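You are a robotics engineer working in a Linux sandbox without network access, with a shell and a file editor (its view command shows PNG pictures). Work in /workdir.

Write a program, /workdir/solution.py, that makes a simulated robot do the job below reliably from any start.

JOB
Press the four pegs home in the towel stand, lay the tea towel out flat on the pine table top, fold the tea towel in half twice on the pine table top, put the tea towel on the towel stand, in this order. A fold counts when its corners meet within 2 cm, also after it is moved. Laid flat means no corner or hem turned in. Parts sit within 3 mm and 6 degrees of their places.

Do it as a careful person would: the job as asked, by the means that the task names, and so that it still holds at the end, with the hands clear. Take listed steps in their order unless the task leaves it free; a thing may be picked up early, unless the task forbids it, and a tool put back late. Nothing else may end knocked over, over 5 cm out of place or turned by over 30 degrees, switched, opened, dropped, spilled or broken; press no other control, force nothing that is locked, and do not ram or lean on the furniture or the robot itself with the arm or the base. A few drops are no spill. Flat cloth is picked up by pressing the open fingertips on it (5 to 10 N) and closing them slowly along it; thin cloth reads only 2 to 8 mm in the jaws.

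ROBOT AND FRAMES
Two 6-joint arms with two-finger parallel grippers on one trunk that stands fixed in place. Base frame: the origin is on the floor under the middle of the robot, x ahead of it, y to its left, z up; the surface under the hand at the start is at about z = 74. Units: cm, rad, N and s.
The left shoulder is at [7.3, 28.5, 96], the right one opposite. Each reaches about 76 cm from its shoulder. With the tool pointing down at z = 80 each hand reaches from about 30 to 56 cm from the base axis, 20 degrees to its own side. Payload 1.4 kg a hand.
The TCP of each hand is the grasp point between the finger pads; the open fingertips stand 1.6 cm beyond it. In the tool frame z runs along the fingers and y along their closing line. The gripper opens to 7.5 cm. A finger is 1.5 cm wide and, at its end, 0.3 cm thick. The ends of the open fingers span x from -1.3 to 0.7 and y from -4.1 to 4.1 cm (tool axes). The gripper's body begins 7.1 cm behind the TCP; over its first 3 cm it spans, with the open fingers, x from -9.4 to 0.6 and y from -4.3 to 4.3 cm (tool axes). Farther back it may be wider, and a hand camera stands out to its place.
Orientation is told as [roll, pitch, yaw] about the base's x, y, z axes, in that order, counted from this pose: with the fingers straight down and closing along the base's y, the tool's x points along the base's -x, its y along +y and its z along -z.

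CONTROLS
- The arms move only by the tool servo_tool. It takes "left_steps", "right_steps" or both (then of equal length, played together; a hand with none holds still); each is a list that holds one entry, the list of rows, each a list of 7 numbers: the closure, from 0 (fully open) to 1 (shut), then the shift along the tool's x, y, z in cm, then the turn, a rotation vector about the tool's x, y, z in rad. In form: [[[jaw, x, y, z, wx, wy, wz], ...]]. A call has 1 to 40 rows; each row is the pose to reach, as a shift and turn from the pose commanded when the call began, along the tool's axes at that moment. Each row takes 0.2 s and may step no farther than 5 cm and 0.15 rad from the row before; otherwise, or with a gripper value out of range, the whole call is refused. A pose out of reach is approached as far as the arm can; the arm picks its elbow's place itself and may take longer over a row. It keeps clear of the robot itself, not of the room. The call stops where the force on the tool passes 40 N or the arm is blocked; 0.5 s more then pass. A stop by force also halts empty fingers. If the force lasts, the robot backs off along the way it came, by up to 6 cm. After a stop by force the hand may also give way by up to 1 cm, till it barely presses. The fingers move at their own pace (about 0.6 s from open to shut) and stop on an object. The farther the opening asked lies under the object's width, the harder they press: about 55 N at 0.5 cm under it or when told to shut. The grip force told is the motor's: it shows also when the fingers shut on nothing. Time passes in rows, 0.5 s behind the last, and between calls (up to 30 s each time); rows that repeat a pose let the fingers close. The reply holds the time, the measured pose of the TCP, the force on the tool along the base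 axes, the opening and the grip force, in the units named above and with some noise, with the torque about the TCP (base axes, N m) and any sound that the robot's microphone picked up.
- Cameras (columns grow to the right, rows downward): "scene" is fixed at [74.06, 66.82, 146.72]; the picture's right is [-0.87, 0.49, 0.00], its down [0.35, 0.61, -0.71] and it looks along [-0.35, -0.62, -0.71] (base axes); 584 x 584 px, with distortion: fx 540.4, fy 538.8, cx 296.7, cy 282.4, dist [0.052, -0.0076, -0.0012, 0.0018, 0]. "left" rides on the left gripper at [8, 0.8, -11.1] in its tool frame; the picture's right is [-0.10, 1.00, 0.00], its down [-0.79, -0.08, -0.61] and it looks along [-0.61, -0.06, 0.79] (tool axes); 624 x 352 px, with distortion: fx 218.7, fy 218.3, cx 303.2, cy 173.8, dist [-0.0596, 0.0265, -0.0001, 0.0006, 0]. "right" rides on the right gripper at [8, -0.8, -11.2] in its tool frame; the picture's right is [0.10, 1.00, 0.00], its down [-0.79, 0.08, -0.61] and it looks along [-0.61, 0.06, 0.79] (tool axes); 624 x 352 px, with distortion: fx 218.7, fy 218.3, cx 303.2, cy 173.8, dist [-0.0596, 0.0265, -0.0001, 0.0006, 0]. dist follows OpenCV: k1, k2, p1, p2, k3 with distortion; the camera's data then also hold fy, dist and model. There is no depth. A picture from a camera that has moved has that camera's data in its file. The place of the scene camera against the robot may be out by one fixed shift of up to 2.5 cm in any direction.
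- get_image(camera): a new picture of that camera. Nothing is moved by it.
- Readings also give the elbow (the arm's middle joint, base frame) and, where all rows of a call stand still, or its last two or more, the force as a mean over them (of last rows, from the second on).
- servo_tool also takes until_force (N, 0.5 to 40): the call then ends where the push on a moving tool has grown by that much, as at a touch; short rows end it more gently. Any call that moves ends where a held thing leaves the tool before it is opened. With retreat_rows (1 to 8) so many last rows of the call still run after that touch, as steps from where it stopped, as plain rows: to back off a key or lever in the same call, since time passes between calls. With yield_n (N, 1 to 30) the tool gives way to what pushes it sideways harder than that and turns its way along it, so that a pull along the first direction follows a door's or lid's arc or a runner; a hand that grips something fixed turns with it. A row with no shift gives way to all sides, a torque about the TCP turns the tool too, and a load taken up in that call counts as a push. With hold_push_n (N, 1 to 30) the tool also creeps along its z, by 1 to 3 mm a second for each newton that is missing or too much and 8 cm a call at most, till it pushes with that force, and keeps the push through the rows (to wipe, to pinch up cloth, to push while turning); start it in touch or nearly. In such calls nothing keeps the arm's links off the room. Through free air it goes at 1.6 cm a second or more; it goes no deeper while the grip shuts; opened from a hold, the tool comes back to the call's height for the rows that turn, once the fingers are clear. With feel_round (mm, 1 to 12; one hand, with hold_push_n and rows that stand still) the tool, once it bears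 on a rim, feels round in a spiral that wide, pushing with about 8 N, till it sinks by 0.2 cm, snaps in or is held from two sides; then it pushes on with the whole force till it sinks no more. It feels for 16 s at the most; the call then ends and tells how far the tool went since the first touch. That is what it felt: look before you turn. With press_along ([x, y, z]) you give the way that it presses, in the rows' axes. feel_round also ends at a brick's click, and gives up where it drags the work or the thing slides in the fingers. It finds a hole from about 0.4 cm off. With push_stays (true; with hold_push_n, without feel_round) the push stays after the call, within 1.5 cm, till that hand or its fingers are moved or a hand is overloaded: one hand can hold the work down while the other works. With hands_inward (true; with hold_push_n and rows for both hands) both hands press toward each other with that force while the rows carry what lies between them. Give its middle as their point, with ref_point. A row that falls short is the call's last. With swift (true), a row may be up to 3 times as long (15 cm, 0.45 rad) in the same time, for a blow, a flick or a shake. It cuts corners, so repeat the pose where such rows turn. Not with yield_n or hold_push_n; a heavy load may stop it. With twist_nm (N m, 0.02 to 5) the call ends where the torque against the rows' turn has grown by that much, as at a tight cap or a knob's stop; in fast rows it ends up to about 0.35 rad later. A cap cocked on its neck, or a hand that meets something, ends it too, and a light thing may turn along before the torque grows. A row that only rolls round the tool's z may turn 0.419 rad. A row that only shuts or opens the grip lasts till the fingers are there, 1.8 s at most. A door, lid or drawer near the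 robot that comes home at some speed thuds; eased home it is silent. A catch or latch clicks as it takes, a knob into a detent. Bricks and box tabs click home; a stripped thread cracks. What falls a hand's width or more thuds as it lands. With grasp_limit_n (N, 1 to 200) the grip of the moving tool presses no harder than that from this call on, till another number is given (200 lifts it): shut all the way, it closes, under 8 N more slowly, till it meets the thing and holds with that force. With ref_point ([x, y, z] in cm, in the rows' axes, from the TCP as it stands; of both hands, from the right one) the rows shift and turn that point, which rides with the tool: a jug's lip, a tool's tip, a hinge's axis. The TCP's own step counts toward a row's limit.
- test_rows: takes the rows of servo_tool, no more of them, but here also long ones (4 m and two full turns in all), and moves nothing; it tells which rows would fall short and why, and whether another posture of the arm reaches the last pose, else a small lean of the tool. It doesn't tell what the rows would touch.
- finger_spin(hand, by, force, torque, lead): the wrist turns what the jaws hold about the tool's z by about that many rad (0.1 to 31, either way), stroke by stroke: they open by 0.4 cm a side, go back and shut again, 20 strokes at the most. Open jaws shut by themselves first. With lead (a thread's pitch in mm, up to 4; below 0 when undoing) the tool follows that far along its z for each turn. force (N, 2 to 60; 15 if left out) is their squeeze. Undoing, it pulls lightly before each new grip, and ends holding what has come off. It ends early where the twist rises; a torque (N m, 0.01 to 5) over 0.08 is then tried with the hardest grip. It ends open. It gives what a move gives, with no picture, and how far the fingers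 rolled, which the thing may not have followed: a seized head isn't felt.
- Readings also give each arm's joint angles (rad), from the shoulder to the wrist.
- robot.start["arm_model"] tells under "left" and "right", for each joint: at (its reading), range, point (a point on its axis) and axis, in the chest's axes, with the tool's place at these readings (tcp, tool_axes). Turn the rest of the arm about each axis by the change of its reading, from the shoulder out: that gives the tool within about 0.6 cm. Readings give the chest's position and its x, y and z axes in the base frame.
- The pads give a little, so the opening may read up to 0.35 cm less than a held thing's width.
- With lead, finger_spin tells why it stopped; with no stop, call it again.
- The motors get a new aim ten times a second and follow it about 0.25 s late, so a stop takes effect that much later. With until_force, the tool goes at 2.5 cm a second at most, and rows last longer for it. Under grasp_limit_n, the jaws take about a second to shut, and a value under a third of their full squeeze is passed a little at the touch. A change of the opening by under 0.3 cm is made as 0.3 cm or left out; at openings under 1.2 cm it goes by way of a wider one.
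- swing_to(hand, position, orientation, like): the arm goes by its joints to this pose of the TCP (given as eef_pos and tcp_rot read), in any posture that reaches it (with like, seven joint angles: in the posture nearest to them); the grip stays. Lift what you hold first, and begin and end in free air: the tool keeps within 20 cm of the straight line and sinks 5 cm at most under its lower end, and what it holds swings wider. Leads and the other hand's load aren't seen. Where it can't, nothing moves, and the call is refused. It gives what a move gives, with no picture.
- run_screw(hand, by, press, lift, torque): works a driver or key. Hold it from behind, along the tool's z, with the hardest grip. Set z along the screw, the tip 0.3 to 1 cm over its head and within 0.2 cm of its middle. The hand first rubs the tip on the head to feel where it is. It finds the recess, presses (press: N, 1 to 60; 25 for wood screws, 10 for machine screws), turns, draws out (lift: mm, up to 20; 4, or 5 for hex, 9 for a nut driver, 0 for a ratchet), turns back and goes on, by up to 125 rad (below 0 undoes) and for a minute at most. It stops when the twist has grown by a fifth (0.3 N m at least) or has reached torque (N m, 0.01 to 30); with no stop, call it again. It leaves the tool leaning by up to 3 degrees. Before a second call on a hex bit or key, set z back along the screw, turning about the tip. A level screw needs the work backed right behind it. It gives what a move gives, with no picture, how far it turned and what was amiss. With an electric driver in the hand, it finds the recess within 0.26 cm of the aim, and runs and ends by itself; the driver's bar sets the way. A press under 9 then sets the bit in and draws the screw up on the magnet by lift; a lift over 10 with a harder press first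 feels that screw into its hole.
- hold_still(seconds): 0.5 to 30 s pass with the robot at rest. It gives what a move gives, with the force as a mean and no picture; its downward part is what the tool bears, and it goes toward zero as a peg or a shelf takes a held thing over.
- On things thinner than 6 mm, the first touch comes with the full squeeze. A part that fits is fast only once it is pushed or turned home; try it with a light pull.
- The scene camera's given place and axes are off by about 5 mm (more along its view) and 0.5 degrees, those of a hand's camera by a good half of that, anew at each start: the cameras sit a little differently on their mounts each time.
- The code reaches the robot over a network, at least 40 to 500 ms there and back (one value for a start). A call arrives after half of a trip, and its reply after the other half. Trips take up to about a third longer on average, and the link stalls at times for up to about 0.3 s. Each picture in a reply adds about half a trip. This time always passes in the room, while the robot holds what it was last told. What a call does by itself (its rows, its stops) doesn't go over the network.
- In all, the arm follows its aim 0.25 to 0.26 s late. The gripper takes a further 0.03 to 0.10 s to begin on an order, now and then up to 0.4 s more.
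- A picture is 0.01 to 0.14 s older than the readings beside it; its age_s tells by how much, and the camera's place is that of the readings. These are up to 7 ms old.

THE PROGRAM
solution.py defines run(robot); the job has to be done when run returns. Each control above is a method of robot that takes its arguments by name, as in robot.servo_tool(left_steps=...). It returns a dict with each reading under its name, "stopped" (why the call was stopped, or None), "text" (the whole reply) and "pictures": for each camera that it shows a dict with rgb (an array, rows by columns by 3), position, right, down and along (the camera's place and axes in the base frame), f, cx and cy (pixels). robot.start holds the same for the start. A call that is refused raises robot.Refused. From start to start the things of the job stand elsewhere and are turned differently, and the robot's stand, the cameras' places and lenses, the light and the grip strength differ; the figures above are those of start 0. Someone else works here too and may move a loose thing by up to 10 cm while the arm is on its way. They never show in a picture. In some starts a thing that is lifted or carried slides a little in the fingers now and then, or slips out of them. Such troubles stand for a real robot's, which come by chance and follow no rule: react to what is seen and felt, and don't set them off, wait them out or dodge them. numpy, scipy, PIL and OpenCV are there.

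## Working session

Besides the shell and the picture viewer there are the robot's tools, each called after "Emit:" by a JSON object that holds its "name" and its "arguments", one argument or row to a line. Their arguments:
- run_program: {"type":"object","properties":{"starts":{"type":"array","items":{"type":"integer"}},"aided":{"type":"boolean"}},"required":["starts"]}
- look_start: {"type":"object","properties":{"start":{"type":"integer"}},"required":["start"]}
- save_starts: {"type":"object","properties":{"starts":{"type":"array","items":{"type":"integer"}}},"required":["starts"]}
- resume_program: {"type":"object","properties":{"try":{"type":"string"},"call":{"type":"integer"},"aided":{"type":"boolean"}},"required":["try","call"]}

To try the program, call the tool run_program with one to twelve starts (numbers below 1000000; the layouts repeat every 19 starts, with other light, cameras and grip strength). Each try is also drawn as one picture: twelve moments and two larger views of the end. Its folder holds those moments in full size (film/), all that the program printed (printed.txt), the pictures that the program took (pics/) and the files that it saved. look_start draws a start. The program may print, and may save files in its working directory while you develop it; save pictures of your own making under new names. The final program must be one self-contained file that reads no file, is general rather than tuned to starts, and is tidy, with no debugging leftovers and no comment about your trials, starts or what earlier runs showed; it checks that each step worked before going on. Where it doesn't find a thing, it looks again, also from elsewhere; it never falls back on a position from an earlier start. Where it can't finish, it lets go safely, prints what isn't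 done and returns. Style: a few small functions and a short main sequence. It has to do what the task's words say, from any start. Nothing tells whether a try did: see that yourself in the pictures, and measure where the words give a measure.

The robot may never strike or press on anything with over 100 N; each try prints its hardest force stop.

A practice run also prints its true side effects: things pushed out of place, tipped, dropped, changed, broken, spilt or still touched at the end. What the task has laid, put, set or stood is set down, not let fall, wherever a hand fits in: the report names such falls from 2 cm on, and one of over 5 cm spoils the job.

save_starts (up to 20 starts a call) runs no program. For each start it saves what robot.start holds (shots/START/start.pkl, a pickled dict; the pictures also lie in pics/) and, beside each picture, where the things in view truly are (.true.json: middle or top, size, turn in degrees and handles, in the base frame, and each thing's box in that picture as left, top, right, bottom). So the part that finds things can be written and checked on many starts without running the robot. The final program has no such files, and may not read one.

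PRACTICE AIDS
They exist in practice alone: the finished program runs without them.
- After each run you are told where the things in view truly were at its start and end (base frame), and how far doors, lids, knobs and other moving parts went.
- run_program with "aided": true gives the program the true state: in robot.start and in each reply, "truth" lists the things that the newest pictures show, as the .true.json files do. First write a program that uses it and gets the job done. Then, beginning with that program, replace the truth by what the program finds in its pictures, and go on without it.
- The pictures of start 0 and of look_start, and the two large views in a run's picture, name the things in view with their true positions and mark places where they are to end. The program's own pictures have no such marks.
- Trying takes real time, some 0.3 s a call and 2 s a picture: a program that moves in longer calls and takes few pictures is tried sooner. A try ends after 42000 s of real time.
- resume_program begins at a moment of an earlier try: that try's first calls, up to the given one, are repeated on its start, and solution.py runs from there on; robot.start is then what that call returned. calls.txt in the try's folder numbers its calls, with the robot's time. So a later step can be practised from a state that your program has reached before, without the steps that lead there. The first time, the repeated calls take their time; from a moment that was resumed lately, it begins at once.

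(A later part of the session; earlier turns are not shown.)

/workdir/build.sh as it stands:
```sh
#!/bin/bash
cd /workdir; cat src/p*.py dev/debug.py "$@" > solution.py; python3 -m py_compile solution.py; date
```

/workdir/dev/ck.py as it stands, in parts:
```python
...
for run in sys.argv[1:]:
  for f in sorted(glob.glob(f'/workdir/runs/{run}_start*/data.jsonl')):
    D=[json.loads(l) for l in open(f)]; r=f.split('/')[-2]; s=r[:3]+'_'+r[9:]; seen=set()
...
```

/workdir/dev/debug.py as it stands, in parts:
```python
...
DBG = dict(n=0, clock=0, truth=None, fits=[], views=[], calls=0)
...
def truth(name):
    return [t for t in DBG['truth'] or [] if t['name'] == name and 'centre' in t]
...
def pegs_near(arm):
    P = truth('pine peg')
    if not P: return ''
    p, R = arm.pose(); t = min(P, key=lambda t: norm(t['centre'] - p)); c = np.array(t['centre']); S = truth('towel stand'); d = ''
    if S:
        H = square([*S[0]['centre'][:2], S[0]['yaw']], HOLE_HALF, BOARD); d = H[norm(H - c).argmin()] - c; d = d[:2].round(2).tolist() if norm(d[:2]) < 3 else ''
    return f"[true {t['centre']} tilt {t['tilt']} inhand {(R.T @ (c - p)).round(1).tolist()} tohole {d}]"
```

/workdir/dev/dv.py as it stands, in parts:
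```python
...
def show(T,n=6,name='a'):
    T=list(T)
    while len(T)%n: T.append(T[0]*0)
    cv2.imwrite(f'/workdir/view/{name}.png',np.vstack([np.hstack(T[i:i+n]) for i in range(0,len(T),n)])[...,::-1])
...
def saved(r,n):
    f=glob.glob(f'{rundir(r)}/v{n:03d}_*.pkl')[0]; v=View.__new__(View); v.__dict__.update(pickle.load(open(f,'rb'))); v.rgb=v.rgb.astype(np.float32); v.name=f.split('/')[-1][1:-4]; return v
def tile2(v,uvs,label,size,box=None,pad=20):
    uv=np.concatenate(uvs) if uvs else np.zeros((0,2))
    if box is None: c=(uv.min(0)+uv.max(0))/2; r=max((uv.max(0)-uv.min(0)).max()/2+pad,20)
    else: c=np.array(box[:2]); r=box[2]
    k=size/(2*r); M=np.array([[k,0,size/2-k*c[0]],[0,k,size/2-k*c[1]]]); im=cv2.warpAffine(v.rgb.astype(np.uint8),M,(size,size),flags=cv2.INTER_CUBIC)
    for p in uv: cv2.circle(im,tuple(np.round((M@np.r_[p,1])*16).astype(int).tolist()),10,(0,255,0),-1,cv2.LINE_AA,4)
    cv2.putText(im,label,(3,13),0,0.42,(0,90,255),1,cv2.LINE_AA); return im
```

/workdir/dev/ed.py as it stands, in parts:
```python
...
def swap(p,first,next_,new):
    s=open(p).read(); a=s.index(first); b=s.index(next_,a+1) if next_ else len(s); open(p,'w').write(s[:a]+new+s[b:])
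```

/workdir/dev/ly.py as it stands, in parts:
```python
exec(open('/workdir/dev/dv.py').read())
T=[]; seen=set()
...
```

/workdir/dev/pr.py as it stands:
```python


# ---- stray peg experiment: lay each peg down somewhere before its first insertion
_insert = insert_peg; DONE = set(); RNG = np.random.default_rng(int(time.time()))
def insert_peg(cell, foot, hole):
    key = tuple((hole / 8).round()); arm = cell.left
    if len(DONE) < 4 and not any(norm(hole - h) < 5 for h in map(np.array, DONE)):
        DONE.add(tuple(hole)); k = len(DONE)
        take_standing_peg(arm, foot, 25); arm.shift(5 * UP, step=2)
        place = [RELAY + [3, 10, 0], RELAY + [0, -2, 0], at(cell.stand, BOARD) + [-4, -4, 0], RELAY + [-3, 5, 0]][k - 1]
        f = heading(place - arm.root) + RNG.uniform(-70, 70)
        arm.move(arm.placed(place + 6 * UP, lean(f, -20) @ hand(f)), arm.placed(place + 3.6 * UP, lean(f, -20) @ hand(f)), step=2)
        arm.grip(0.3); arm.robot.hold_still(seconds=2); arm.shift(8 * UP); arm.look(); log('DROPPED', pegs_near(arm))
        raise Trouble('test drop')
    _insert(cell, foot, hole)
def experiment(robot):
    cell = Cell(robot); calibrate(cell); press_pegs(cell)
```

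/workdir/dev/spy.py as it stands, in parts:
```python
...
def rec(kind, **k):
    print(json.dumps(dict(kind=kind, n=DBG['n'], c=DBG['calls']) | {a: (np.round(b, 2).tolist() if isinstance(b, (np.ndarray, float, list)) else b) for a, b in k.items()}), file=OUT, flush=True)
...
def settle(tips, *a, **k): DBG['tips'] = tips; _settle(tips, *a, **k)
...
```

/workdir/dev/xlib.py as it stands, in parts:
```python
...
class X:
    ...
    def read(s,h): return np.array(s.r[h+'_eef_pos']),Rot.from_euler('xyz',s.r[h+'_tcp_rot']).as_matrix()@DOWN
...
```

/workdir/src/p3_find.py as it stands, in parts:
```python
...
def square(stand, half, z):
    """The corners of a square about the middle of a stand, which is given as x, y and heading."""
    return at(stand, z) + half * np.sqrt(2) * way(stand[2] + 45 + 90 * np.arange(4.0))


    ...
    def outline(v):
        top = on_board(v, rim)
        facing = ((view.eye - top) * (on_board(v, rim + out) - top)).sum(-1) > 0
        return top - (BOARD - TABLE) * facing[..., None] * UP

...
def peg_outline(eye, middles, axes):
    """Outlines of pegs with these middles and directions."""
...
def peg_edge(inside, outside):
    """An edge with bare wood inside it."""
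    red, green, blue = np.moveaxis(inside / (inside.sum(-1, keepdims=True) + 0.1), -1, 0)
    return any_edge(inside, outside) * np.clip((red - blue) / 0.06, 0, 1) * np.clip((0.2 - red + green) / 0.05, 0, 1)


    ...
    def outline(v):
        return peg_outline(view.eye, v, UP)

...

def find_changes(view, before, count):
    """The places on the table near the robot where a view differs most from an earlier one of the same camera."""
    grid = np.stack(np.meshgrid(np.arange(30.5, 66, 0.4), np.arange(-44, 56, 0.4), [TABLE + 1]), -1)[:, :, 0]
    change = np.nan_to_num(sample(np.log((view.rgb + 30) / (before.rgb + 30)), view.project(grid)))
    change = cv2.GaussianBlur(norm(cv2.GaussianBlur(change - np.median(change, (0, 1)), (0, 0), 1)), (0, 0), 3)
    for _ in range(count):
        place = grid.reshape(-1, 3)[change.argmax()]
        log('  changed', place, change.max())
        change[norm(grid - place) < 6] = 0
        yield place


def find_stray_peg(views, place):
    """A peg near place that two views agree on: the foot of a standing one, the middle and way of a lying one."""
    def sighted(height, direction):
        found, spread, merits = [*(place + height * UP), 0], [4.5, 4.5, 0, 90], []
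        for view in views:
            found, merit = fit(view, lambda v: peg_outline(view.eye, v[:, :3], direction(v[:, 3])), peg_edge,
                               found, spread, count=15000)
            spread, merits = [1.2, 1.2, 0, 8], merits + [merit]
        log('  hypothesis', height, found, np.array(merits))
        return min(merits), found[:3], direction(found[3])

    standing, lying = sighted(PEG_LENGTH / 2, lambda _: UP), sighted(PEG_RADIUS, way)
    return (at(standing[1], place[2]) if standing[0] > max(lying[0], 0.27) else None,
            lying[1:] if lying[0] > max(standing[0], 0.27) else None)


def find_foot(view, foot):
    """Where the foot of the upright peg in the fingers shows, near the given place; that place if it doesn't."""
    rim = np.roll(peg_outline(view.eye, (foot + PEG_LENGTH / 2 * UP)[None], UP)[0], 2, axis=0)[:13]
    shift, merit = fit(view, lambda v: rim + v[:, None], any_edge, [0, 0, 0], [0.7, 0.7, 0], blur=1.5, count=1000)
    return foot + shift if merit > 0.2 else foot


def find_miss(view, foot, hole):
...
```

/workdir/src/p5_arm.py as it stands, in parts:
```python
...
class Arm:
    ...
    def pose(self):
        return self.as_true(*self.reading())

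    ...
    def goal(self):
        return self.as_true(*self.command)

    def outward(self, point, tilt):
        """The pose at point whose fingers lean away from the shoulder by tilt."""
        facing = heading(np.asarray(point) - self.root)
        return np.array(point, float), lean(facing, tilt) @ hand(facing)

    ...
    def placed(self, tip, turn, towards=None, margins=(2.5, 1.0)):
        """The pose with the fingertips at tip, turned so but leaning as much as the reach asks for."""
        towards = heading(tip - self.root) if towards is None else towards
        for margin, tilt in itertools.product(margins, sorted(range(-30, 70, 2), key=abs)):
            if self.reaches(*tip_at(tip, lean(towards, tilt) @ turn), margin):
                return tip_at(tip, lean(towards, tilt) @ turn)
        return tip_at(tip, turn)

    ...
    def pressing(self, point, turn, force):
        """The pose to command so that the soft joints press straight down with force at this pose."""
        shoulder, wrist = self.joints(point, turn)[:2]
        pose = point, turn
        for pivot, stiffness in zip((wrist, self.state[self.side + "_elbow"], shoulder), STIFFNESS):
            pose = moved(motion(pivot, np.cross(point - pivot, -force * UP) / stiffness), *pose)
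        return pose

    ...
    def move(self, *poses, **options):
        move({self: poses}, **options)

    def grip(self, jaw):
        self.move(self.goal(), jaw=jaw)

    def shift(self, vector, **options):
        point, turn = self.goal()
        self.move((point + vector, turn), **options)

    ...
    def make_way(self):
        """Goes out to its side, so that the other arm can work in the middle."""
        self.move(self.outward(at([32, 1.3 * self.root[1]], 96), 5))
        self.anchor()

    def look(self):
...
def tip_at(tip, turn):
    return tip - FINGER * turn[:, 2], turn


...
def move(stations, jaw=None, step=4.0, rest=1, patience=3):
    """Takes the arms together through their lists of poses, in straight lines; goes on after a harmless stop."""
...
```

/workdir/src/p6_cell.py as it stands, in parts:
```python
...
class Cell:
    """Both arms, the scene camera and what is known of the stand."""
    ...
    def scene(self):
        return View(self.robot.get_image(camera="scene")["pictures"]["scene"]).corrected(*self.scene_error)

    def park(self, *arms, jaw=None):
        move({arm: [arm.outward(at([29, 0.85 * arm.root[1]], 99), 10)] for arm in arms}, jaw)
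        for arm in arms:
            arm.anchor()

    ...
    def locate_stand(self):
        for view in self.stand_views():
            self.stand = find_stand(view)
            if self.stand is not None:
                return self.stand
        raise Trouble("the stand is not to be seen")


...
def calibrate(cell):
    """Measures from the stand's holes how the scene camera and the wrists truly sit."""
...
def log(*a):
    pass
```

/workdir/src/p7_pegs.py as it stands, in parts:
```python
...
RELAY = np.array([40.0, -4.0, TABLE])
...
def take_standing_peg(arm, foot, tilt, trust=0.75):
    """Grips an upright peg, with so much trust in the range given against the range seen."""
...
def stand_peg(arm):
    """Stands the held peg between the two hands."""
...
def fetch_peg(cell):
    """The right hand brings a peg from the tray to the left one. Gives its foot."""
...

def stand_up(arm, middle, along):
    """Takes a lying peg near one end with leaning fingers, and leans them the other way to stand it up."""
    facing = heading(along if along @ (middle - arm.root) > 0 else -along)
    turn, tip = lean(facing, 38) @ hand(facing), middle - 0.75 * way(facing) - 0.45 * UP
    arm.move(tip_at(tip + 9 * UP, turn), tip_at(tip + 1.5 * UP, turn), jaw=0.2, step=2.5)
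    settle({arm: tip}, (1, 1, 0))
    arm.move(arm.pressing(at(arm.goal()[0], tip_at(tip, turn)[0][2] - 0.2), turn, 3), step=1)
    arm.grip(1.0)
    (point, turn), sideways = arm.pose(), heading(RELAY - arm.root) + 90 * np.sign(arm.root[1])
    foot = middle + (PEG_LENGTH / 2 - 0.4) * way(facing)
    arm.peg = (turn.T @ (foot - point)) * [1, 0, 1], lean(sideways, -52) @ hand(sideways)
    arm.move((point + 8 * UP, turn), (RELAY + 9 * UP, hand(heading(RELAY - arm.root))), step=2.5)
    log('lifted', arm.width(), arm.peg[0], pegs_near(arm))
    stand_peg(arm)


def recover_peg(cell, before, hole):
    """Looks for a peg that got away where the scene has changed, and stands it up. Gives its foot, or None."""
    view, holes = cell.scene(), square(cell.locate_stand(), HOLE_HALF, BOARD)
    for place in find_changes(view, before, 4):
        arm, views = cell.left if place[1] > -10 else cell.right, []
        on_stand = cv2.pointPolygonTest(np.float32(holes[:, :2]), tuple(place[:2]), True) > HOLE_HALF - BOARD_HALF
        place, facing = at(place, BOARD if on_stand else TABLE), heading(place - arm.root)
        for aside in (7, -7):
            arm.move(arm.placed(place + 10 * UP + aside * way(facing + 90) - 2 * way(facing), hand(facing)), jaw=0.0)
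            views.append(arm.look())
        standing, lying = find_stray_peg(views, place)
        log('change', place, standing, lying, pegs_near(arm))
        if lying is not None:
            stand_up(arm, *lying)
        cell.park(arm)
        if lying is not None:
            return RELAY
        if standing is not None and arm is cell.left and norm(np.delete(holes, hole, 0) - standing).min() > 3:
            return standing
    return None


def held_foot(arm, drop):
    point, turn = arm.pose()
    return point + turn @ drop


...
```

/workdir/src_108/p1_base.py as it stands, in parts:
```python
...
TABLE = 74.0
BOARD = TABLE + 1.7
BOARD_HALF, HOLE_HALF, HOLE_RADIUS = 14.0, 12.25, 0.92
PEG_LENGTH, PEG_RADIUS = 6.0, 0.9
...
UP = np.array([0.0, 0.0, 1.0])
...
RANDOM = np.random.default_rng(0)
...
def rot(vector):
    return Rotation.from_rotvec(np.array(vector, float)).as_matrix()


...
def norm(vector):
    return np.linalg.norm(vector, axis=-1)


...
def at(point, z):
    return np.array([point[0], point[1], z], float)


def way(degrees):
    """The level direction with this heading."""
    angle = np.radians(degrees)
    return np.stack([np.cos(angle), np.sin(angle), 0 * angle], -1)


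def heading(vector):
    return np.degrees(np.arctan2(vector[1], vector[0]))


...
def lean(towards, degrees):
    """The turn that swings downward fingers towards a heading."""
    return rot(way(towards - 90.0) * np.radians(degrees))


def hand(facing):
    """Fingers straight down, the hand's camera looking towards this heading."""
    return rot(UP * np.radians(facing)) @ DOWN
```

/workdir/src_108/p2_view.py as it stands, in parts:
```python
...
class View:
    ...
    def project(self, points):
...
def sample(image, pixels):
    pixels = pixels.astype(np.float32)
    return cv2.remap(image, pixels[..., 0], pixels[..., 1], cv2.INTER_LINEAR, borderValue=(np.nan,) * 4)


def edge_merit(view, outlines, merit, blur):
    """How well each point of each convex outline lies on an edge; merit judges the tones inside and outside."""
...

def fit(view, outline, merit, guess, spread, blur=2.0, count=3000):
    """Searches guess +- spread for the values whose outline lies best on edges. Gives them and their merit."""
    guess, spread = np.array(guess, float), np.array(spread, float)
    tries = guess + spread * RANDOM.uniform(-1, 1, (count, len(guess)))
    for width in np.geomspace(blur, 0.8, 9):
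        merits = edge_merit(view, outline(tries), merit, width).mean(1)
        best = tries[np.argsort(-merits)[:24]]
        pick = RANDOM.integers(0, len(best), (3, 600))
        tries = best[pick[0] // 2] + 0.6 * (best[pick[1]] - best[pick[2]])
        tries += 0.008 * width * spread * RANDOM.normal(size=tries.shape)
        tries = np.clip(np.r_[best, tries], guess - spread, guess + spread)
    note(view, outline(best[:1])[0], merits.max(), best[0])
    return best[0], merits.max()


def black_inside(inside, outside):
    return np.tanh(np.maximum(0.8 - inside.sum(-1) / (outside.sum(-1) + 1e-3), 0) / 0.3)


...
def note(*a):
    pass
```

```bash
cd /workdir; cat > dev/pr2.py <<'EOF'


RNG = np.random.default_rng(int(time.time()))
def pair(cell, place):
    arm = cell.left; facing = heading(place - arm.root); n = DBG['n']
    for aside in (8, -8):
        arm.move(arm.placed(place + 9 * UP + aside * way(facing + 90) - 2 * way(facing), hand(facing - 3 * aside)), jaw=0.0); arm.look()
    P = truth('pine peg'); t = min(P, key=lambda t: norm(t['centre'] - place))
    rec('pair', first=n + 1, centre=t['centre'], yaw=t['yaw'], tilt=t['tilt'], place=place); cell.park(arm)
def experiment(robot):
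    cell = Cell(robot); calibrate(cell); arm = cell.left
    for k in range(3):
        before = cell.scene(); nb = DBG['n']; fetch_peg(cell)
        if k < 2:
            take_standing_peg(arm, RELAY, 25); arm.shift(5 * UP, step=2)
            place = [at(cell.stand, BOARD) + [-6, -6, 0], RELAY + [2, 9, 0]][k]; f = heading(place - arm.root) + RNG.uniform(-70, 70)
            arm.move(arm.placed(place + 6 * UP, lean(f, -20) @ hand(f)), arm.placed(place + 3.6 * UP, lean(f, -20) @ hand(f)), step=2)
            arm.grip(0.3); arm.shift(8 * UP); cell.park(arm)
        else: place = RELAY
        cell.scene(); t = min(truth('pine peg'), key=lambda t: norm(t['centre'] - place)); rec('scenes', before=nb, centre=t['centre'])
        pair(cell, at(t['centre'] + RNG.uniform(-1.5, 1.5, 3), BOARD if t['centre'][2] > 76 and k == 0 else TABLE))
EOF
./build.sh dev/spy.py dev/pr2.py
```

```text
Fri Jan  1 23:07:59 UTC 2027
```

Emit:
{"name": "run_program", "arguments": {
  "starts": [0,1,82,120,91],
  "aided": true
}}

```text
start 0: the program ran to its end; ended at 184 s after 125 calls; force stops 0; side effects: none; picture: runs/110_start0/film.png
truly, at the start (base frame, cm): towel stand middle [47.8, 27.0, 74.8], turned -93.0 degrees; pine peg middle [35.9, -19.9, 77.4], turned -88.0 degrees; pine peg middle [36.2, -25.0, 77.4], turned -88.0 degrees; pine peg middle [36.4, -30.2, 77.4], turned -88.0 degrees; pine peg middle [36.6, -35.4, 77.4], turned -88.0 degrees; tea towel middle [58.4, -30.1, 75.2], its own corners [[44.1, -16.2, 74.1], [46.0, -40.5, 74.1], [71.2, -42.8, 74.1], [70.9, -19.5, 74.1]], 48% lying open; pine table top top [69.5, 40.0, 74.0], turned -90.0 degrees; towel stand top [47.8, 27.0, 75.7], turned -93.0 degrees; peg tray middle [36.3, -27.6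, 74.6], turned -88.0 degrees
truly, at the end (base frame, cm): towel stand middle [47.8, 27.0, 74.8], turned -93.0 degrees; pine peg middle [44.5, 23.1, 76.6], turned 134.0 degrees; pine peg middle [39.8, -4.3, 77.0], turned -61.0 degrees; pine peg middle [41.5, 2.7, 74.9], turned -10.0 degrees; pine peg middle [36.6, -35.4, 77.4], turned -88.0 degrees; tea towel middle [58.4, -30.1, 75.2], its own corners [[44.1, -16.2, 74.1], [46.0, -40.5, 74.1], [71.2, -42.8, 74.1], [70.9, -19.5, 74.1]], 48% lying open; pine table top top [69.5, 40.0, 74.0], turned -90.0 degrees; towel stand top [47.8, 27.0, 75.7], turned -93.0 degrees; peg tray middle [36.3, -27.6, 74.6], turned -88.0 degrees
real s 155

start 1: the program ran to its end; ended at 196 s after 127 calls; force stops 0; side effects: none; picture: runs/110_start1/film.png
truly, at the start (base frame, cm): towel stand middle [51.6, 34.0, 74.8], turned -111.0 degrees; pine peg middle [37.6, -23.8, 77.4], turned -94.0 degrees; pine peg middle [37.2, -29.0, 77.4], turned -94.0 degrees; pine peg middle [36.9, -34.2, 77.4], turned -94.0 degrees; pine peg middle [36.5, -39.4, 77.4], turned -94.0 degrees; tea towel middle [58.4, -30.1, 75.2], its own corners [[44.1, -16.2, 74.1], [46.0, -40.5, 74.1], [71.2, -42.8, 74.1], [70.9, -19.5, 74.1]], 48% lying open; pine table top top [69.5, 40.0, 74.0], turned -90.0 degrees; towel stand top [51.6, 34.0, 75.7], turned -111.0 degrees; peg tray middle [37.1, -31.6, 74.6], turned -94.0 degrees
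truly, at the end (base frame, cm): towel stand middle [51.6, 34.0, 74.8], turned -111.0 degrees; pine peg middle [46.9, 30.5, 76.6], turned -31.0 degrees; pine peg middle [42.0, 3.1, 74.9], turned 175.0 degrees; pine peg middle [39.5, -4.5, 77.0], turned -48.0 degrees; pine peg middle [36.6, -39.4, 77.4], turned -94.0 degrees; tea towel middle [58.4, -30.1, 75.2], its own corners [[44.1, -16.2, 74.1], [46.0, -40.5, 74.1], [71.2, -42.8, 74.1], [70.9, -19.5, 74.1]], 48% lying open; pine table top top [69.5, 40.0, 74.0], turned -90.0 degrees; towel stand top [51.6, 34.0, 75.7], turned -111.0 degrees; peg tray middle [37.1, -31.6, 74.6], turned -94.0 degrees
real s 165

start 82: the program ran to its end; ended at 179 s after 125 calls; force stops 0; side effects: none; picture: runs/110_start82/film.png
truly, at the start (base frame, cm): towel stand middle [50.0, 33.9, 74.8], turned -97.0 degrees; pine peg middle [35.8, -19.5, 77.4], turned -89.0 degrees; pine peg middle [35.9, -24.7, 77.4], turned -89.0 degrees; pine peg middle [36.0, -29.9, 77.4], turned -89.0 degrees; pine peg middle [36.0, -35.1, 77.4], turned -89.0 degrees; tea towel middle [58.4, -30.1, 75.2], its own corners [[44.1, -16.2, 74.1], [46.0, -40.5, 74.1], [71.2, -42.8, 74.1], [70.9, -19.5, 74.1]], 48% lying open; pine table top top [69.5, 40.0, 74.0], turned -90.0 degrees; towel stand top [50.0, 33.9, 75.7], turned -97.0 degrees; peg tray middle [35.9, -27.3, 74.6], turned -89.0 degrees
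truly, at the end (base frame, cm): towel stand middle [50.0, 33.9, 74.8], turned -97.0 degrees; pine peg middle [45.4, 25.4, 76.6], turned -147.0 degrees; pine peg middle [40.0, -4.1, 77.0], turned -63.0 degrees; pine peg middle [44.4, 6.6, 74.9], turned -68.0 degrees; pine peg middle [36.0, -35.1, 77.4], turned -89.0 degrees; tea towel middle [58.4, -30.1, 75.2], its own corners [[44.1, -16.2, 74.1], [46.0, -40.5, 74.1], [71.2, -42.8, 74.1], [70.9, -19.5, 74.1]], 48% lying open; pine table top top [69.5, 40.0, 74.0], turned -90.0 degrees; towel stand top [50.0, 33.9, 75.7], turned -97.0 degrees; peg tray middle [35.9, -27.3, 74.6], turned -89.0 degrees
real s 156

start 120: the program ran to its end; ended at 177 s after 125 calls; force stops 0; side effects: none; picture: runs/110_start120/film.png
truly, at the start (base frame, cm): towel stand middle [50.0, 33.9, 74.8], turned -97.0 degrees; pine peg middle [35.8, -19.5, 77.4], turned -89.0 degrees; pine peg middle [35.9, -24.7, 77.4], turned -89.0 degrees; pine peg middle [36.0, -29.9, 77.4], turned -89.0 degrees; pine peg middle [36.0, -35.1, 77.4], turned -89.0 degrees; tea towel middle [58.4, -30.1, 75.2], its own corners [[44.1, -16.2, 74.1], [46.0, -40.5, 74.1], [71.2, -42.8, 74.1], [70.9, -19.5, 74.1]], 48% lying open; pine table top top [69.5, 40.0, 74.0], turned -90.0 degrees; towel stand top [50.0, 33.9, 75.7], turned -97.0 degrees; peg tray middle [35.9, -27.3, 74.6], turned -89.0 degrees
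truly, at the end (base frame, cm): towel stand middle [50.0, 33.9, 74.8], turned -97.0 degrees; pine peg middle [41.8, 3.1, 74.9], turned 172.0 degrees; pine peg middle [45.8, 30.3, 76.6], turned -31.0 degrees; pine peg middle [39.8, -4.1, 77.0], turned -52.0 degrees; pine peg middle [36.0, -35.1, 77.4], turned -89.0 degrees; tea towel middle [58.4, -30.1, 75.2], its own corners [[44.1, -16.2, 74.1], [46.0, -40.5, 74.1], [71.2, -42.8, 74.1], [70.9, -19.5, 74.1]], 48% lying open; pine table top top [69.5, 40.0, 74.0], turned -90.0 degrees; towel stand top [50.0, 33.9, 75.7], turned -97.0 degrees; peg tray middle [35.9, -27.3, 74.6], turned -89.0 degrees
real s 151

start 91: the program ran to its end; ended at 73 s after 52 calls; force stops 0; side effects: none; picture: runs/110_start91/film.png
truly, at the start (base frame, cm): towel stand middle [51.7, 41.1, 74.8], turned -104.0 degrees; pine peg middle [36.8, -19.1, 77.4], turned -89.0 degrees; pine peg middle [36.9, -24.3, 77.4], turned -89.0 degrees; pine peg middle [36.9, -29.5, 77.4], turned -89.0 degrees; pine peg middle [37.0, -34.7, 77.4], turned -89.0 degrees; tea towel middle [58.4, -30.1, 75.2], its own corners [[44.1, -16.2, 74.1], [46.0, -40.5, 74.1], [71.2, -42.8, 74.1], [70.9, -19.5, 74.1]], 48% lying open; pine table top top [69.5, 40.0, 74.0], turned -90.0 degrees; towel stand top [51.7, 41.1, 75.7], turned -104.0 degrees; peg tray middle [36.9, -26.9, 74.6], turned -89.0 degrees
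truly, at the end (base frame, cm): towel stand middle [51.7, 41.1, 74.8], turned -104.0 degrees; pine peg middle [36.8, -19.1, 77.4], turned -89.0 degrees; pine peg middle [47.5, 37.0, 76.6], turned -30.0 degrees; pine peg middle [36.9, -29.5, 77.4], turned -89.0 degrees; pine peg middle [37.0, -34.7, 77.4], turned -89.0 degrees; tea towel middle [58.4, -30.1, 75.2], its own corners [[44.1, -16.2, 74.1], [46.0, -40.5, 74.1], [71.2, -42.8, 74.1], [70.9, -19.5, 74.1]], 48% lying open; pine table top top [69.5, 40.0, 74.0], turned -90.0 degrees; towel stand top [51.7, 41.1, 75.7], turned -104.0 degrees; peg tray middle [36.9, -26.9, 74.6], turned -89.0 degrees
<run_path>.Trouble: left hand out of reach, approached as far as the arm can: row 1 (row 1: joint 4 at its end (1 is at the shoulder); short by 2.1 cm
real s 69
```

```bash
cd /workdir; tail -12 runs/110_start91/log.txt | cut -c1-160 | grep -v "^    " ; cat > /tmp/e4.py <<'EOF'
exec(open('dev/ed.py').read())
swap('src/p2_view.py','def fit(view','def black_inside','''def search(score, guess, spread, blur, count):
    """Searches guess +- spread for the values with the best score, in ever less blur. Gives them and their score."""
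    guess, spread = np.array(guess, float), np.array(spread, float)
    tries = guess + spread * RANDOM.uniform(-1, 1, (count, len(guess)))
    for width in np.geomspace(blur, 0.8, 9):
        scores = score(tries, width)
        best = tries[np.argsort(-scores)[:24]]
        pick = RANDOM.integers(0, len(best), (3, 600))
        tries = best[pick[0] // 2] + 0.6 * (best[pick[1]] - best[pick[2]])
        tries += 0.008 * width * spread * RANDOM.normal(size=tries.shape)
        tries = np.clip(np.r_[best, tries], guess - spread, guess + spread)
    return best[0], scores.max()


def fit(view, outline, merit, guess, spread, blur=2.0, count=3000):
    """The values within guess +- spread whose outline lies best on edges, and their merit."""
    found = search(lambda v, width: edge_merit(view, outline(v), merit, width).mean(1), guess, spread, blur, count)
    note(view, outline(found[0][None])[0], found[1], found[0])
    return found


''')
EOF
python3 /tmp/e4.py; cat > dev/lp.py <<'EOF'
exec(open('/workdir/dev/dv.py').read())
T=[]
def sighted(views, place, height, direction, mode):
    def score(v, blur):
        m=np.array([edge_merit(view, peg_outline(view.eye, v[:, :3], direction(v[:, 3])), peg_edge, blur) for view in views])
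        if mode==0: return m.mean((0,2))
        parts=np.stack([m[...,a:b].mean(-1) for a,b in ((0,9),(9,20),(20,29),(29,40))])
        return np.sqrt(np.maximum(parts,0)).mean((0,1))**2
    return search(score,[*(place+height*UP),0],[4.5,4.5,0,90],2.5,20000)
for d in sorted(glob.glob('/workdir/runs/110_start*')):
    r=d.split('/')[-1]
    for j in map(json.loads,open(d+'/data.jsonl')):
        if j['kind']=='scenes':
            b,v=saved(r,j['before']),saved(r,j['n']); print(r,'change',j['centre'],[p[:2].round(0).tolist() for p in find_changes(v,b,4)])
        if j['kind']=='pair':
            V=[saved(r,j['first']+k) for k in (0,1)]; place=np.array(j['place']); s=''
            for mode in (0,1):
                S=sighted(V,place,3,lambda _:UP,mode); L=sighted(V,place,0.9,way,mode)
                s+=' | S %.2f %s L %.2f %s %d'%(S[1],(S[0][:2]-j['centre'][:2]).round(1),L[1],(L[0][:2]-j['centre'][:2]).round(1),(L[0][3]-j['yaw'])%180-90)
            print('   tilt',j['tilt'],s)
            B=(S[0][None,:3],UP) if S[1]>L[1] else (L[0][None,:3],way(L[0][3]))
            for v in V: T.append(tile2(v,[v.project(peg_outline(v.eye,*B)[0])],r[4:]+' '+v.name[:3],130,(*v.project(np.array(j['centre'])),60)))
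show(T,8)
EOF
python3 dev/lp.py
```

```text
  File "solution.py", line 590, in move
  File "solution.py", line 590, in move
  File "solution.py", line 589, in move
<run_path>.Trouble: left hand out of reach, approached as far as the arm can: row 1 (row 1: joint 4 at its end (1 is at the shoulder); short by 2.1 cm and 0.017

110_start0 change [44.5, 23.1, 76.6] [[36.0, -20.0], [46.0, 25.0], [32.0, -27.0], [40.0, -12.0]]
   tilt 90  | S 0.25 [-3.  -2.9] L 0.47 [-0.3 -0.4] 7 | S 0.23 [-3.1 -2.9] L 0.43 [-0.3 -0.5] 7
110_start0 change [41.5, 2.7, 74.9] [[34.0, -38.0], [36.0, -30.0], [42.0, 6.0], [40.0, -25.0]]
   tilt 90  | S 0.20 [0.5 3.3] L 0.28 [0.1 2. ] -7 | S 0.17 [0.1 2.3] L 0.20 [0.4 3. ] -5
110_start0 change [39.8, -4.3, 77.0] [[36.0, -25.0], [40.0, -4.0], [33.0, -32.0], [39.0, -20.0]]
   tilt 0  | S 0.22 [0.9 4.1] L 0.36 [1.9 4.1] 35 | S 0.19 [1.  4.2] L 0.32 [1.9 4.1] 35
110_start1 change [46.9, 30.5, 76.6] [[47.0, 31.0], [36.0, -21.0], [47.0, 37.0], [42.0, -22.0]]
   tilt 90  | S 0.19 [-1.9 -2.5] L 0.41 [0.4 0.5] 0 | S 0.16 [-2.  -2.5] L 0.24 [-1.4  1. ] 4
110_start1 change [42.0, 3.1, 74.9] [[43.0, 1.0], [35.0, -26.0], [41.0, -27.0], [46.0, -22.0]]
   tilt 90  | S 0.23 [-0.3  1.6] L 0.24 [-0.7 -0.7] -6 | S 0.17 [-0.3  1.5] L 0.21 [-0.8 -0.7] -7
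110_start1 change [39.5, -4.5, 77.0] [[40.0, -5.0], [34.0, -32.0], [40.0, -32.0], [36.0, -0.0]]
   tilt 0  | S 0.25 [1.5 4.6] L 0.26 [1.3 4.6] 46 | S 0.22 [1.5 4.6] L 0.21 [1.3 4.5] 46
110_start120 change [45.8, 30.3, 76.6] [[34.0, -29.0], [38.0, -22.0], [45.0, 30.0], [44.0, -14.0]]
   tilt 90  | S 0.20 [-2.2 -3.4] L 0.37 [ 0. -0.] -3 | S 0.18 [-2.3 -3.4] L 0.20 [-0.8 -0.6] 16
110_start120 change [41.8, 3.1, 74.9] [[44.0, 5.0], [38.0, -18.0], [33.0, -24.0], [42.0, -12.0]]
   tilt 90  | S 0.27 [1.1 3.3] L 0.30 [1.2 1.7] -1 | S 0.25 [1.1 3.3] L 0.23 [1.  1.5] 0
110_start120 change [39.8, -4.1, 77.0] [[34.0, -34.0], [41.0, -4.0], [39.0, -27.0], [44.0, 2.0]]
   tilt 0  | S 0.25 [1.7 4.4] L 0.37 [2.1 3.3] 21 | S 0.23 [1.7 4.4] L 0.33 [2.9 4.6] 21
110_start82 change [45.4, 25.4, 76.6] [[38.0, -18.0], [45.0, 28.0], [42.0, -14.0], [32.0, -17.0]]
   tilt 90  | S 0.20 [-1.7  3. ] L 0.42 [ 0.1 -0.4] -1 | S 0.18 [-2.7  1. ] L 0.30 [-0.7 -0.7] -24
110_start82 change [44.4, 6.6, 74.9] [[34.0, -28.0], [40.0, -28.0], [46.0, 5.0], [37.0, -33.0]]
   tilt 90  | S 0.20 [-1.6 -0.1] L 0.28 [-0.2  0.6] 8 | S 0.14 [-2.4 -0.8] L 0.22 [-0.2  0.6] 8
110_start82 change [40.0, -4.1, 77.0] [[34.0, -22.0], [40.0, -23.0], [41.0, -4.0], [46.0, 0.0]]
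   tilt 0  | S 0.25 [-0.1  0.4] L 0.35 [1.4 1.9] 24 | S 0.21 [-0.   0.8] L 0.32 [1.3 1.9] 24
```

View /workdir/view/a.png

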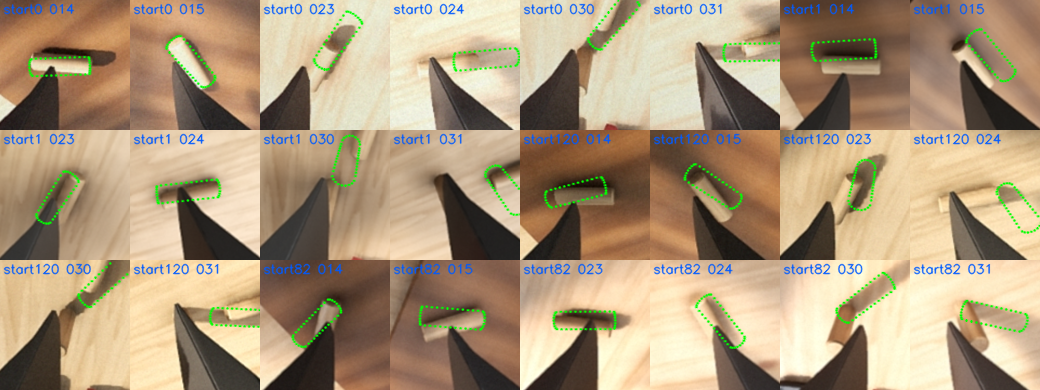

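```bash
cd /workdir; cat > /tmp/e5.py <<'EOF'
exec(open('dev/ed.py').read())
swap('src/p3_find.py','def find_changes','def find_foot','''def find_changes(view, before, count):
    """The places in the left arm's part of the table where a view differs most from an earlier one."""
    grid = np.array([[(x, y, TABLE + 1) for x in np.arange(30.5, 66, 0.4)] for y in np.arange(-11, 56, 0.4)])
    change = np.nan_to_num(sample(np.log((view.rgb + 30) / (before.rgb + 30)), view.project(grid)))
    change = cv2.GaussianBlur(norm(cv2.GaussianBlur(change - np.median(change, (0, 1)), (0, 0), 1)), (0, 0), 3)
    for _ in range(count):
        place = grid.reshape(-1, 3)[change.argmax()]
        log('  changed', place, change.max())
        if change.max() > 0.12:
            yield place
        change[norm(grid - place) < 6] = 0


def lit_peg_edge(inside, outside):
    """A peg's edge, counting less if it may as well be the edge of its shadow."""
    return peg_edge(inside, outside) * np.where(inside.sum(-1) > outside.sum(-1), 1.2, 0.55)


def find_stray_peg(views, place):
    """A peg near place that the views agree on: the foot of a standing one, the middle and way of a lying one."""
    def sighted(height, direction, merit):
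        def score(v, blur):
            return np.mean([edge_merit(view, peg_outline(view.eye, v[:, :3], direction(v[:, 3])), merit, blur)
                            for view in views], (0, 2))

        found, best = search(score, [*(place + height * UP), 0], [4.5, 4.5, 0, 90], 2.0, 20000)
        log('  hypothesis', height, found, best)
        return best, found[:3], direction(found[3])

    standing, lying = sighted(PEG_LENGTH / 2, lambda _: UP, peg_edge), sighted(PEG_RADIUS, way, lit_peg_edge)
    return (at(standing[1], place[2]) if standing[0] > max(lying[0], 0.25) else None,
            lying[1:] if lying[0] > max(standing[0], 0.25) else None)


''')
swap('src/p7_pegs.py','def stand_up','def held_foot','''def stand_up(arm, middle, along):
    """Takes a lying peg near one end with leaning fingers, and leans them the other way to stand it up."""
    facing = heading(along if along @ (middle - arm.root) > 0 else -along)
    tip = middle - 0.75 * way(facing) - 0.45 * UP
    turn = arm.placed(tip + 3 * UP, lean(facing, 38) @ hand(facing), margins=[1.5])[1]
    arm.move(arm.placed(tip + 9 * UP, turn), tip_at(tip + 2 * UP, turn), jaw=0.25, step=2.5)
    settle({arm: tip}, (1, 1, 0))
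    point = at(arm.goal()[0], tip_at(tip, turn)[0][2] - 0.2)
    arm.move(arm.pressing(point, turn, 3), step=1)
    arm.grip(1.0)
    (point, turn), sideways = arm.pose(), heading(RELAY - arm.root) + 115
    foot = middle + (PEG_LENGTH / 2 - 0.4) * way(facing)
    upright = rot(UP * np.radians(sideways - facing)) @ lean(facing, -90) @ turn
    arm.peg = (turn.T @ (foot - point)) * [1, 0, 1], upright
    arm.move(arm.placed(arm.tip() + 7 * UP, turn), arm.outward(RELAY + 9 * UP, 15), step=2.5)
    log('lifted', arm.width(), arm.peg[0], pegs_near(arm))
    stand_peg(arm)


def recover_peg(cell, before, hole):
    """Looks for a peg that got away where the scene has changed, and stands it up. Gives its foot, or None."""
    arm, view, holes = cell.left, cell.scene(), square(cell.locate_stand(), HOLE_HALF, BOARD)
    for place in find_changes(view, before, 3):
        on_stand = cv2.pointPolygonTest(np.float32(holes[:, :2]), tuple(place[:2]), True) > HOLE_HALF - BOARD_HALF
        place, facing, views = at(place, BOARD if on_stand else TABLE), heading(place - arm.root), []
        for veer in (25, -25):
            arm.move(arm.placed(place + 8 * UP - 10 * way(facing + veer), hand(facing + veer)), jaw=0.0)
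            views.append(arm.look())
        standing, lying = find_stray_peg(views, place)
        log('change', place, standing, lying, pegs_near(arm))
        if lying is not None:
            cell.right.make_way()
            stand_up(arm, *lying)
            cell.park(arm, cell.right)
            return RELAY
        if standing is not None and norm(np.delete(holes, hole, 0) - standing).min() > 3:
            return standing
    cell.park(arm)
    return None


''')
EOF
python3 /tmp/e5.py; ./build.sh dev/spy.py dev/pr.py
```

```text
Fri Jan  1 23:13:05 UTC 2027
```

Emit:
{"name": "run_program", "arguments": {
  "starts": [0,1,82],
  "aided": true
}}

```text
start 0: the program ran to its end; ended at 623 s after 417 calls; force stops 0; side effects: none; picture: runs/111_start0/film.png
truly, at the start (base frame, cm): towel stand middle [47.8, 27.0, 74.8], turned -93.0 degrees; pine peg middle [35.9, -19.9, 77.4], turned -88.0 degrees; pine peg middle [36.2, -25.0, 77.4], turned -88.0 degrees; pine peg middle [36.4, -30.2, 77.4], turned -88.0 degrees; pine peg middle [36.6, -35.4, 77.4], turned -88.0 degrees; tea towel middle [58.4, -30.1, 75.2], its own corners [[44.1, -16.2, 74.1], [46.0, -40.5, 74.1], [71.2, -42.8, 74.1], [70.9, -19.5, 74.1]], 48% lying open; pine table top top [69.5, 40.0, 74.0], turned -90.0 degrees; towel stand top [47.8, 27.0, 75.7], turned -93.0 degrees; peg tray middle [36.3, -27.6, 74.6], turned -88.0 degrees
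truly, at the end (base frame, cm): towel stand middle [47.8, 27.0, 74.8], turned -93.0 degrees; pine peg middle [60.7, 38.5, 77.5], turned -42.0 degrees; pine peg middle [34.9, 15.6, 77.5], turned -67.0 degrees; pine peg middle [36.3, 40.0, 77.5], turned 33.0 degrees; pine peg middle [59.3, 14.1, 77.5], turned -123.0 degrees; tea towel middle [58.4, -30.1, 75.2], its own corners [[44.1, -16.2, 74.1], [46.0, -40.5, 74.1], [71.2, -42.8, 74.1], [70.9, -19.5, 74.1]], 48% lying open; pine table top top [69.5, 40.0, 74.0], turned -90.0 degrees; towel stand top [47.8, 27.0, 75.7], turned -93.0 degrees; peg tray middle [36.3, -27.7, 74.6], turned -88.0 degrees
real s 596

start 1: the program ran to its end; ended at 636 s after 405 calls; force stops 0; side effects: none; picture: runs/111_start1/film.png
truly, at the start (base frame, cm): towel stand middle [51.6, 34.0, 74.8], turned -111.0 degrees; pine peg middle [37.6, -23.8, 77.4], turned -94.0 degrees; pine peg middle [37.2, -29.0, 77.4], turned -94.0 degrees; pine peg middle [36.9, -34.2, 77.4], turned -94.0 degrees; pine peg middle [36.5, -39.4, 77.4], turned -94.0 degrees; tea towel middle [58.4, -30.1, 75.2], its own corners [[44.1, -16.2, 74.1], [46.0, -40.5, 74.1], [71.2, -42.8, 74.1], [70.9, -19.5, 74.1]], 48% lying open; pine table top top [69.5, 40.0, 74.0], turned -90.0 degrees; towel stand top [51.6, 34.0, 75.7], turned -111.0 degrees; peg tray middle [37.1, -31.6, 74.6], turned -94.0 degrees
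truly, at the end (base frame, cm): towel stand middle [51.2, 33.9, 74.8], turned -112.0 degrees; pine peg middle [44.3, 49.8, 77.6], turned -25.0 degrees; pine peg middle [67.0, 40.8, 77.5], turned -13.0 degrees; pine peg middle [35.4, 27.0, 77.5], turned -87.0 degrees; pine peg middle [58.1, 18.1, 77.5], turned -88.0 degrees; tea towel middle [58.4, -30.1, 75.2], its own corners [[44.1, -16.2, 74.1], [46.0, -40.5, 74.1], [71.2, -42.8, 74.1], [70.9, -19.5, 74.1]], 48% lying open; pine table top top [69.5, 40.0, 74.0], turned -90.0 degrees; towel stand top [51.2, 33.9, 75.7], turned -112.0 degrees; peg tray middle [37.1, -31.6, 74.6], turned -94.0 degrees
real s 611

start 82: the program ran to its end; ended at 582 s after 391 calls; force stops 0; side effects: none; picture: runs/111_start82/film.png
truly, at the start (base frame, cm): towel stand middle [50.0, 33.9, 74.8], turned -97.0 degrees; pine peg middle [35.8, -19.5, 77.4], turned -89.0 degrees; pine peg middle [35.9, -24.7, 77.4], turned -89.0 degrees; pine peg middle [36.0, -29.9, 77.4], turned -89.0 degrees; pine peg middle [36.0, -35.1, 77.4], turned -89.0 degrees; tea towel middle [58.4, -30.1, 75.2], its own corners [[44.1, -16.2, 74.1], [46.0, -40.5, 74.1], [71.2, -42.8, 74.1], [70.9, -19.5, 74.1]], 48% lying open; pine table top top [69.5, 40.0, 74.0], turned -90.0 degrees; towel stand top [50.0, 33.9, 75.7], turned -97.0 degrees; peg tray middle [35.9, -27.3, 74.6], turned -89.0 degrees
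truly, at the end (base frame, cm): towel stand middle [49.3, 33.8, 74.8], turned -96.0 degrees; pine peg middle [62.7, 44.6, 77.5], turned -35.0 degrees; pine peg middle [60.1, 20.4, 77.5], turned -30.0 degrees; pine peg middle [38.4, 47.2, 77.5], turned -26.0 degrees; pine peg middle [35.8, 22.9, 77.5], turned -93.0 degrees; tea towel middle [58.4, -30.1, 75.2], its own corners [[44.1, -16.2, 74.1], [46.0, -40.5, 74.1], [71.2, -42.8, 74.1], [70.9, -19.5, 74.1]], 48% lying open; pine table top top [69.5, 40.0, 74.0], turned -90.0 degrees; towel stand top [49.3, 33.8, 75.7], turned -96.0 degrees; peg tray middle [35.9, -27.3, 74.6], turned -89.0 degrees
real s 580
```

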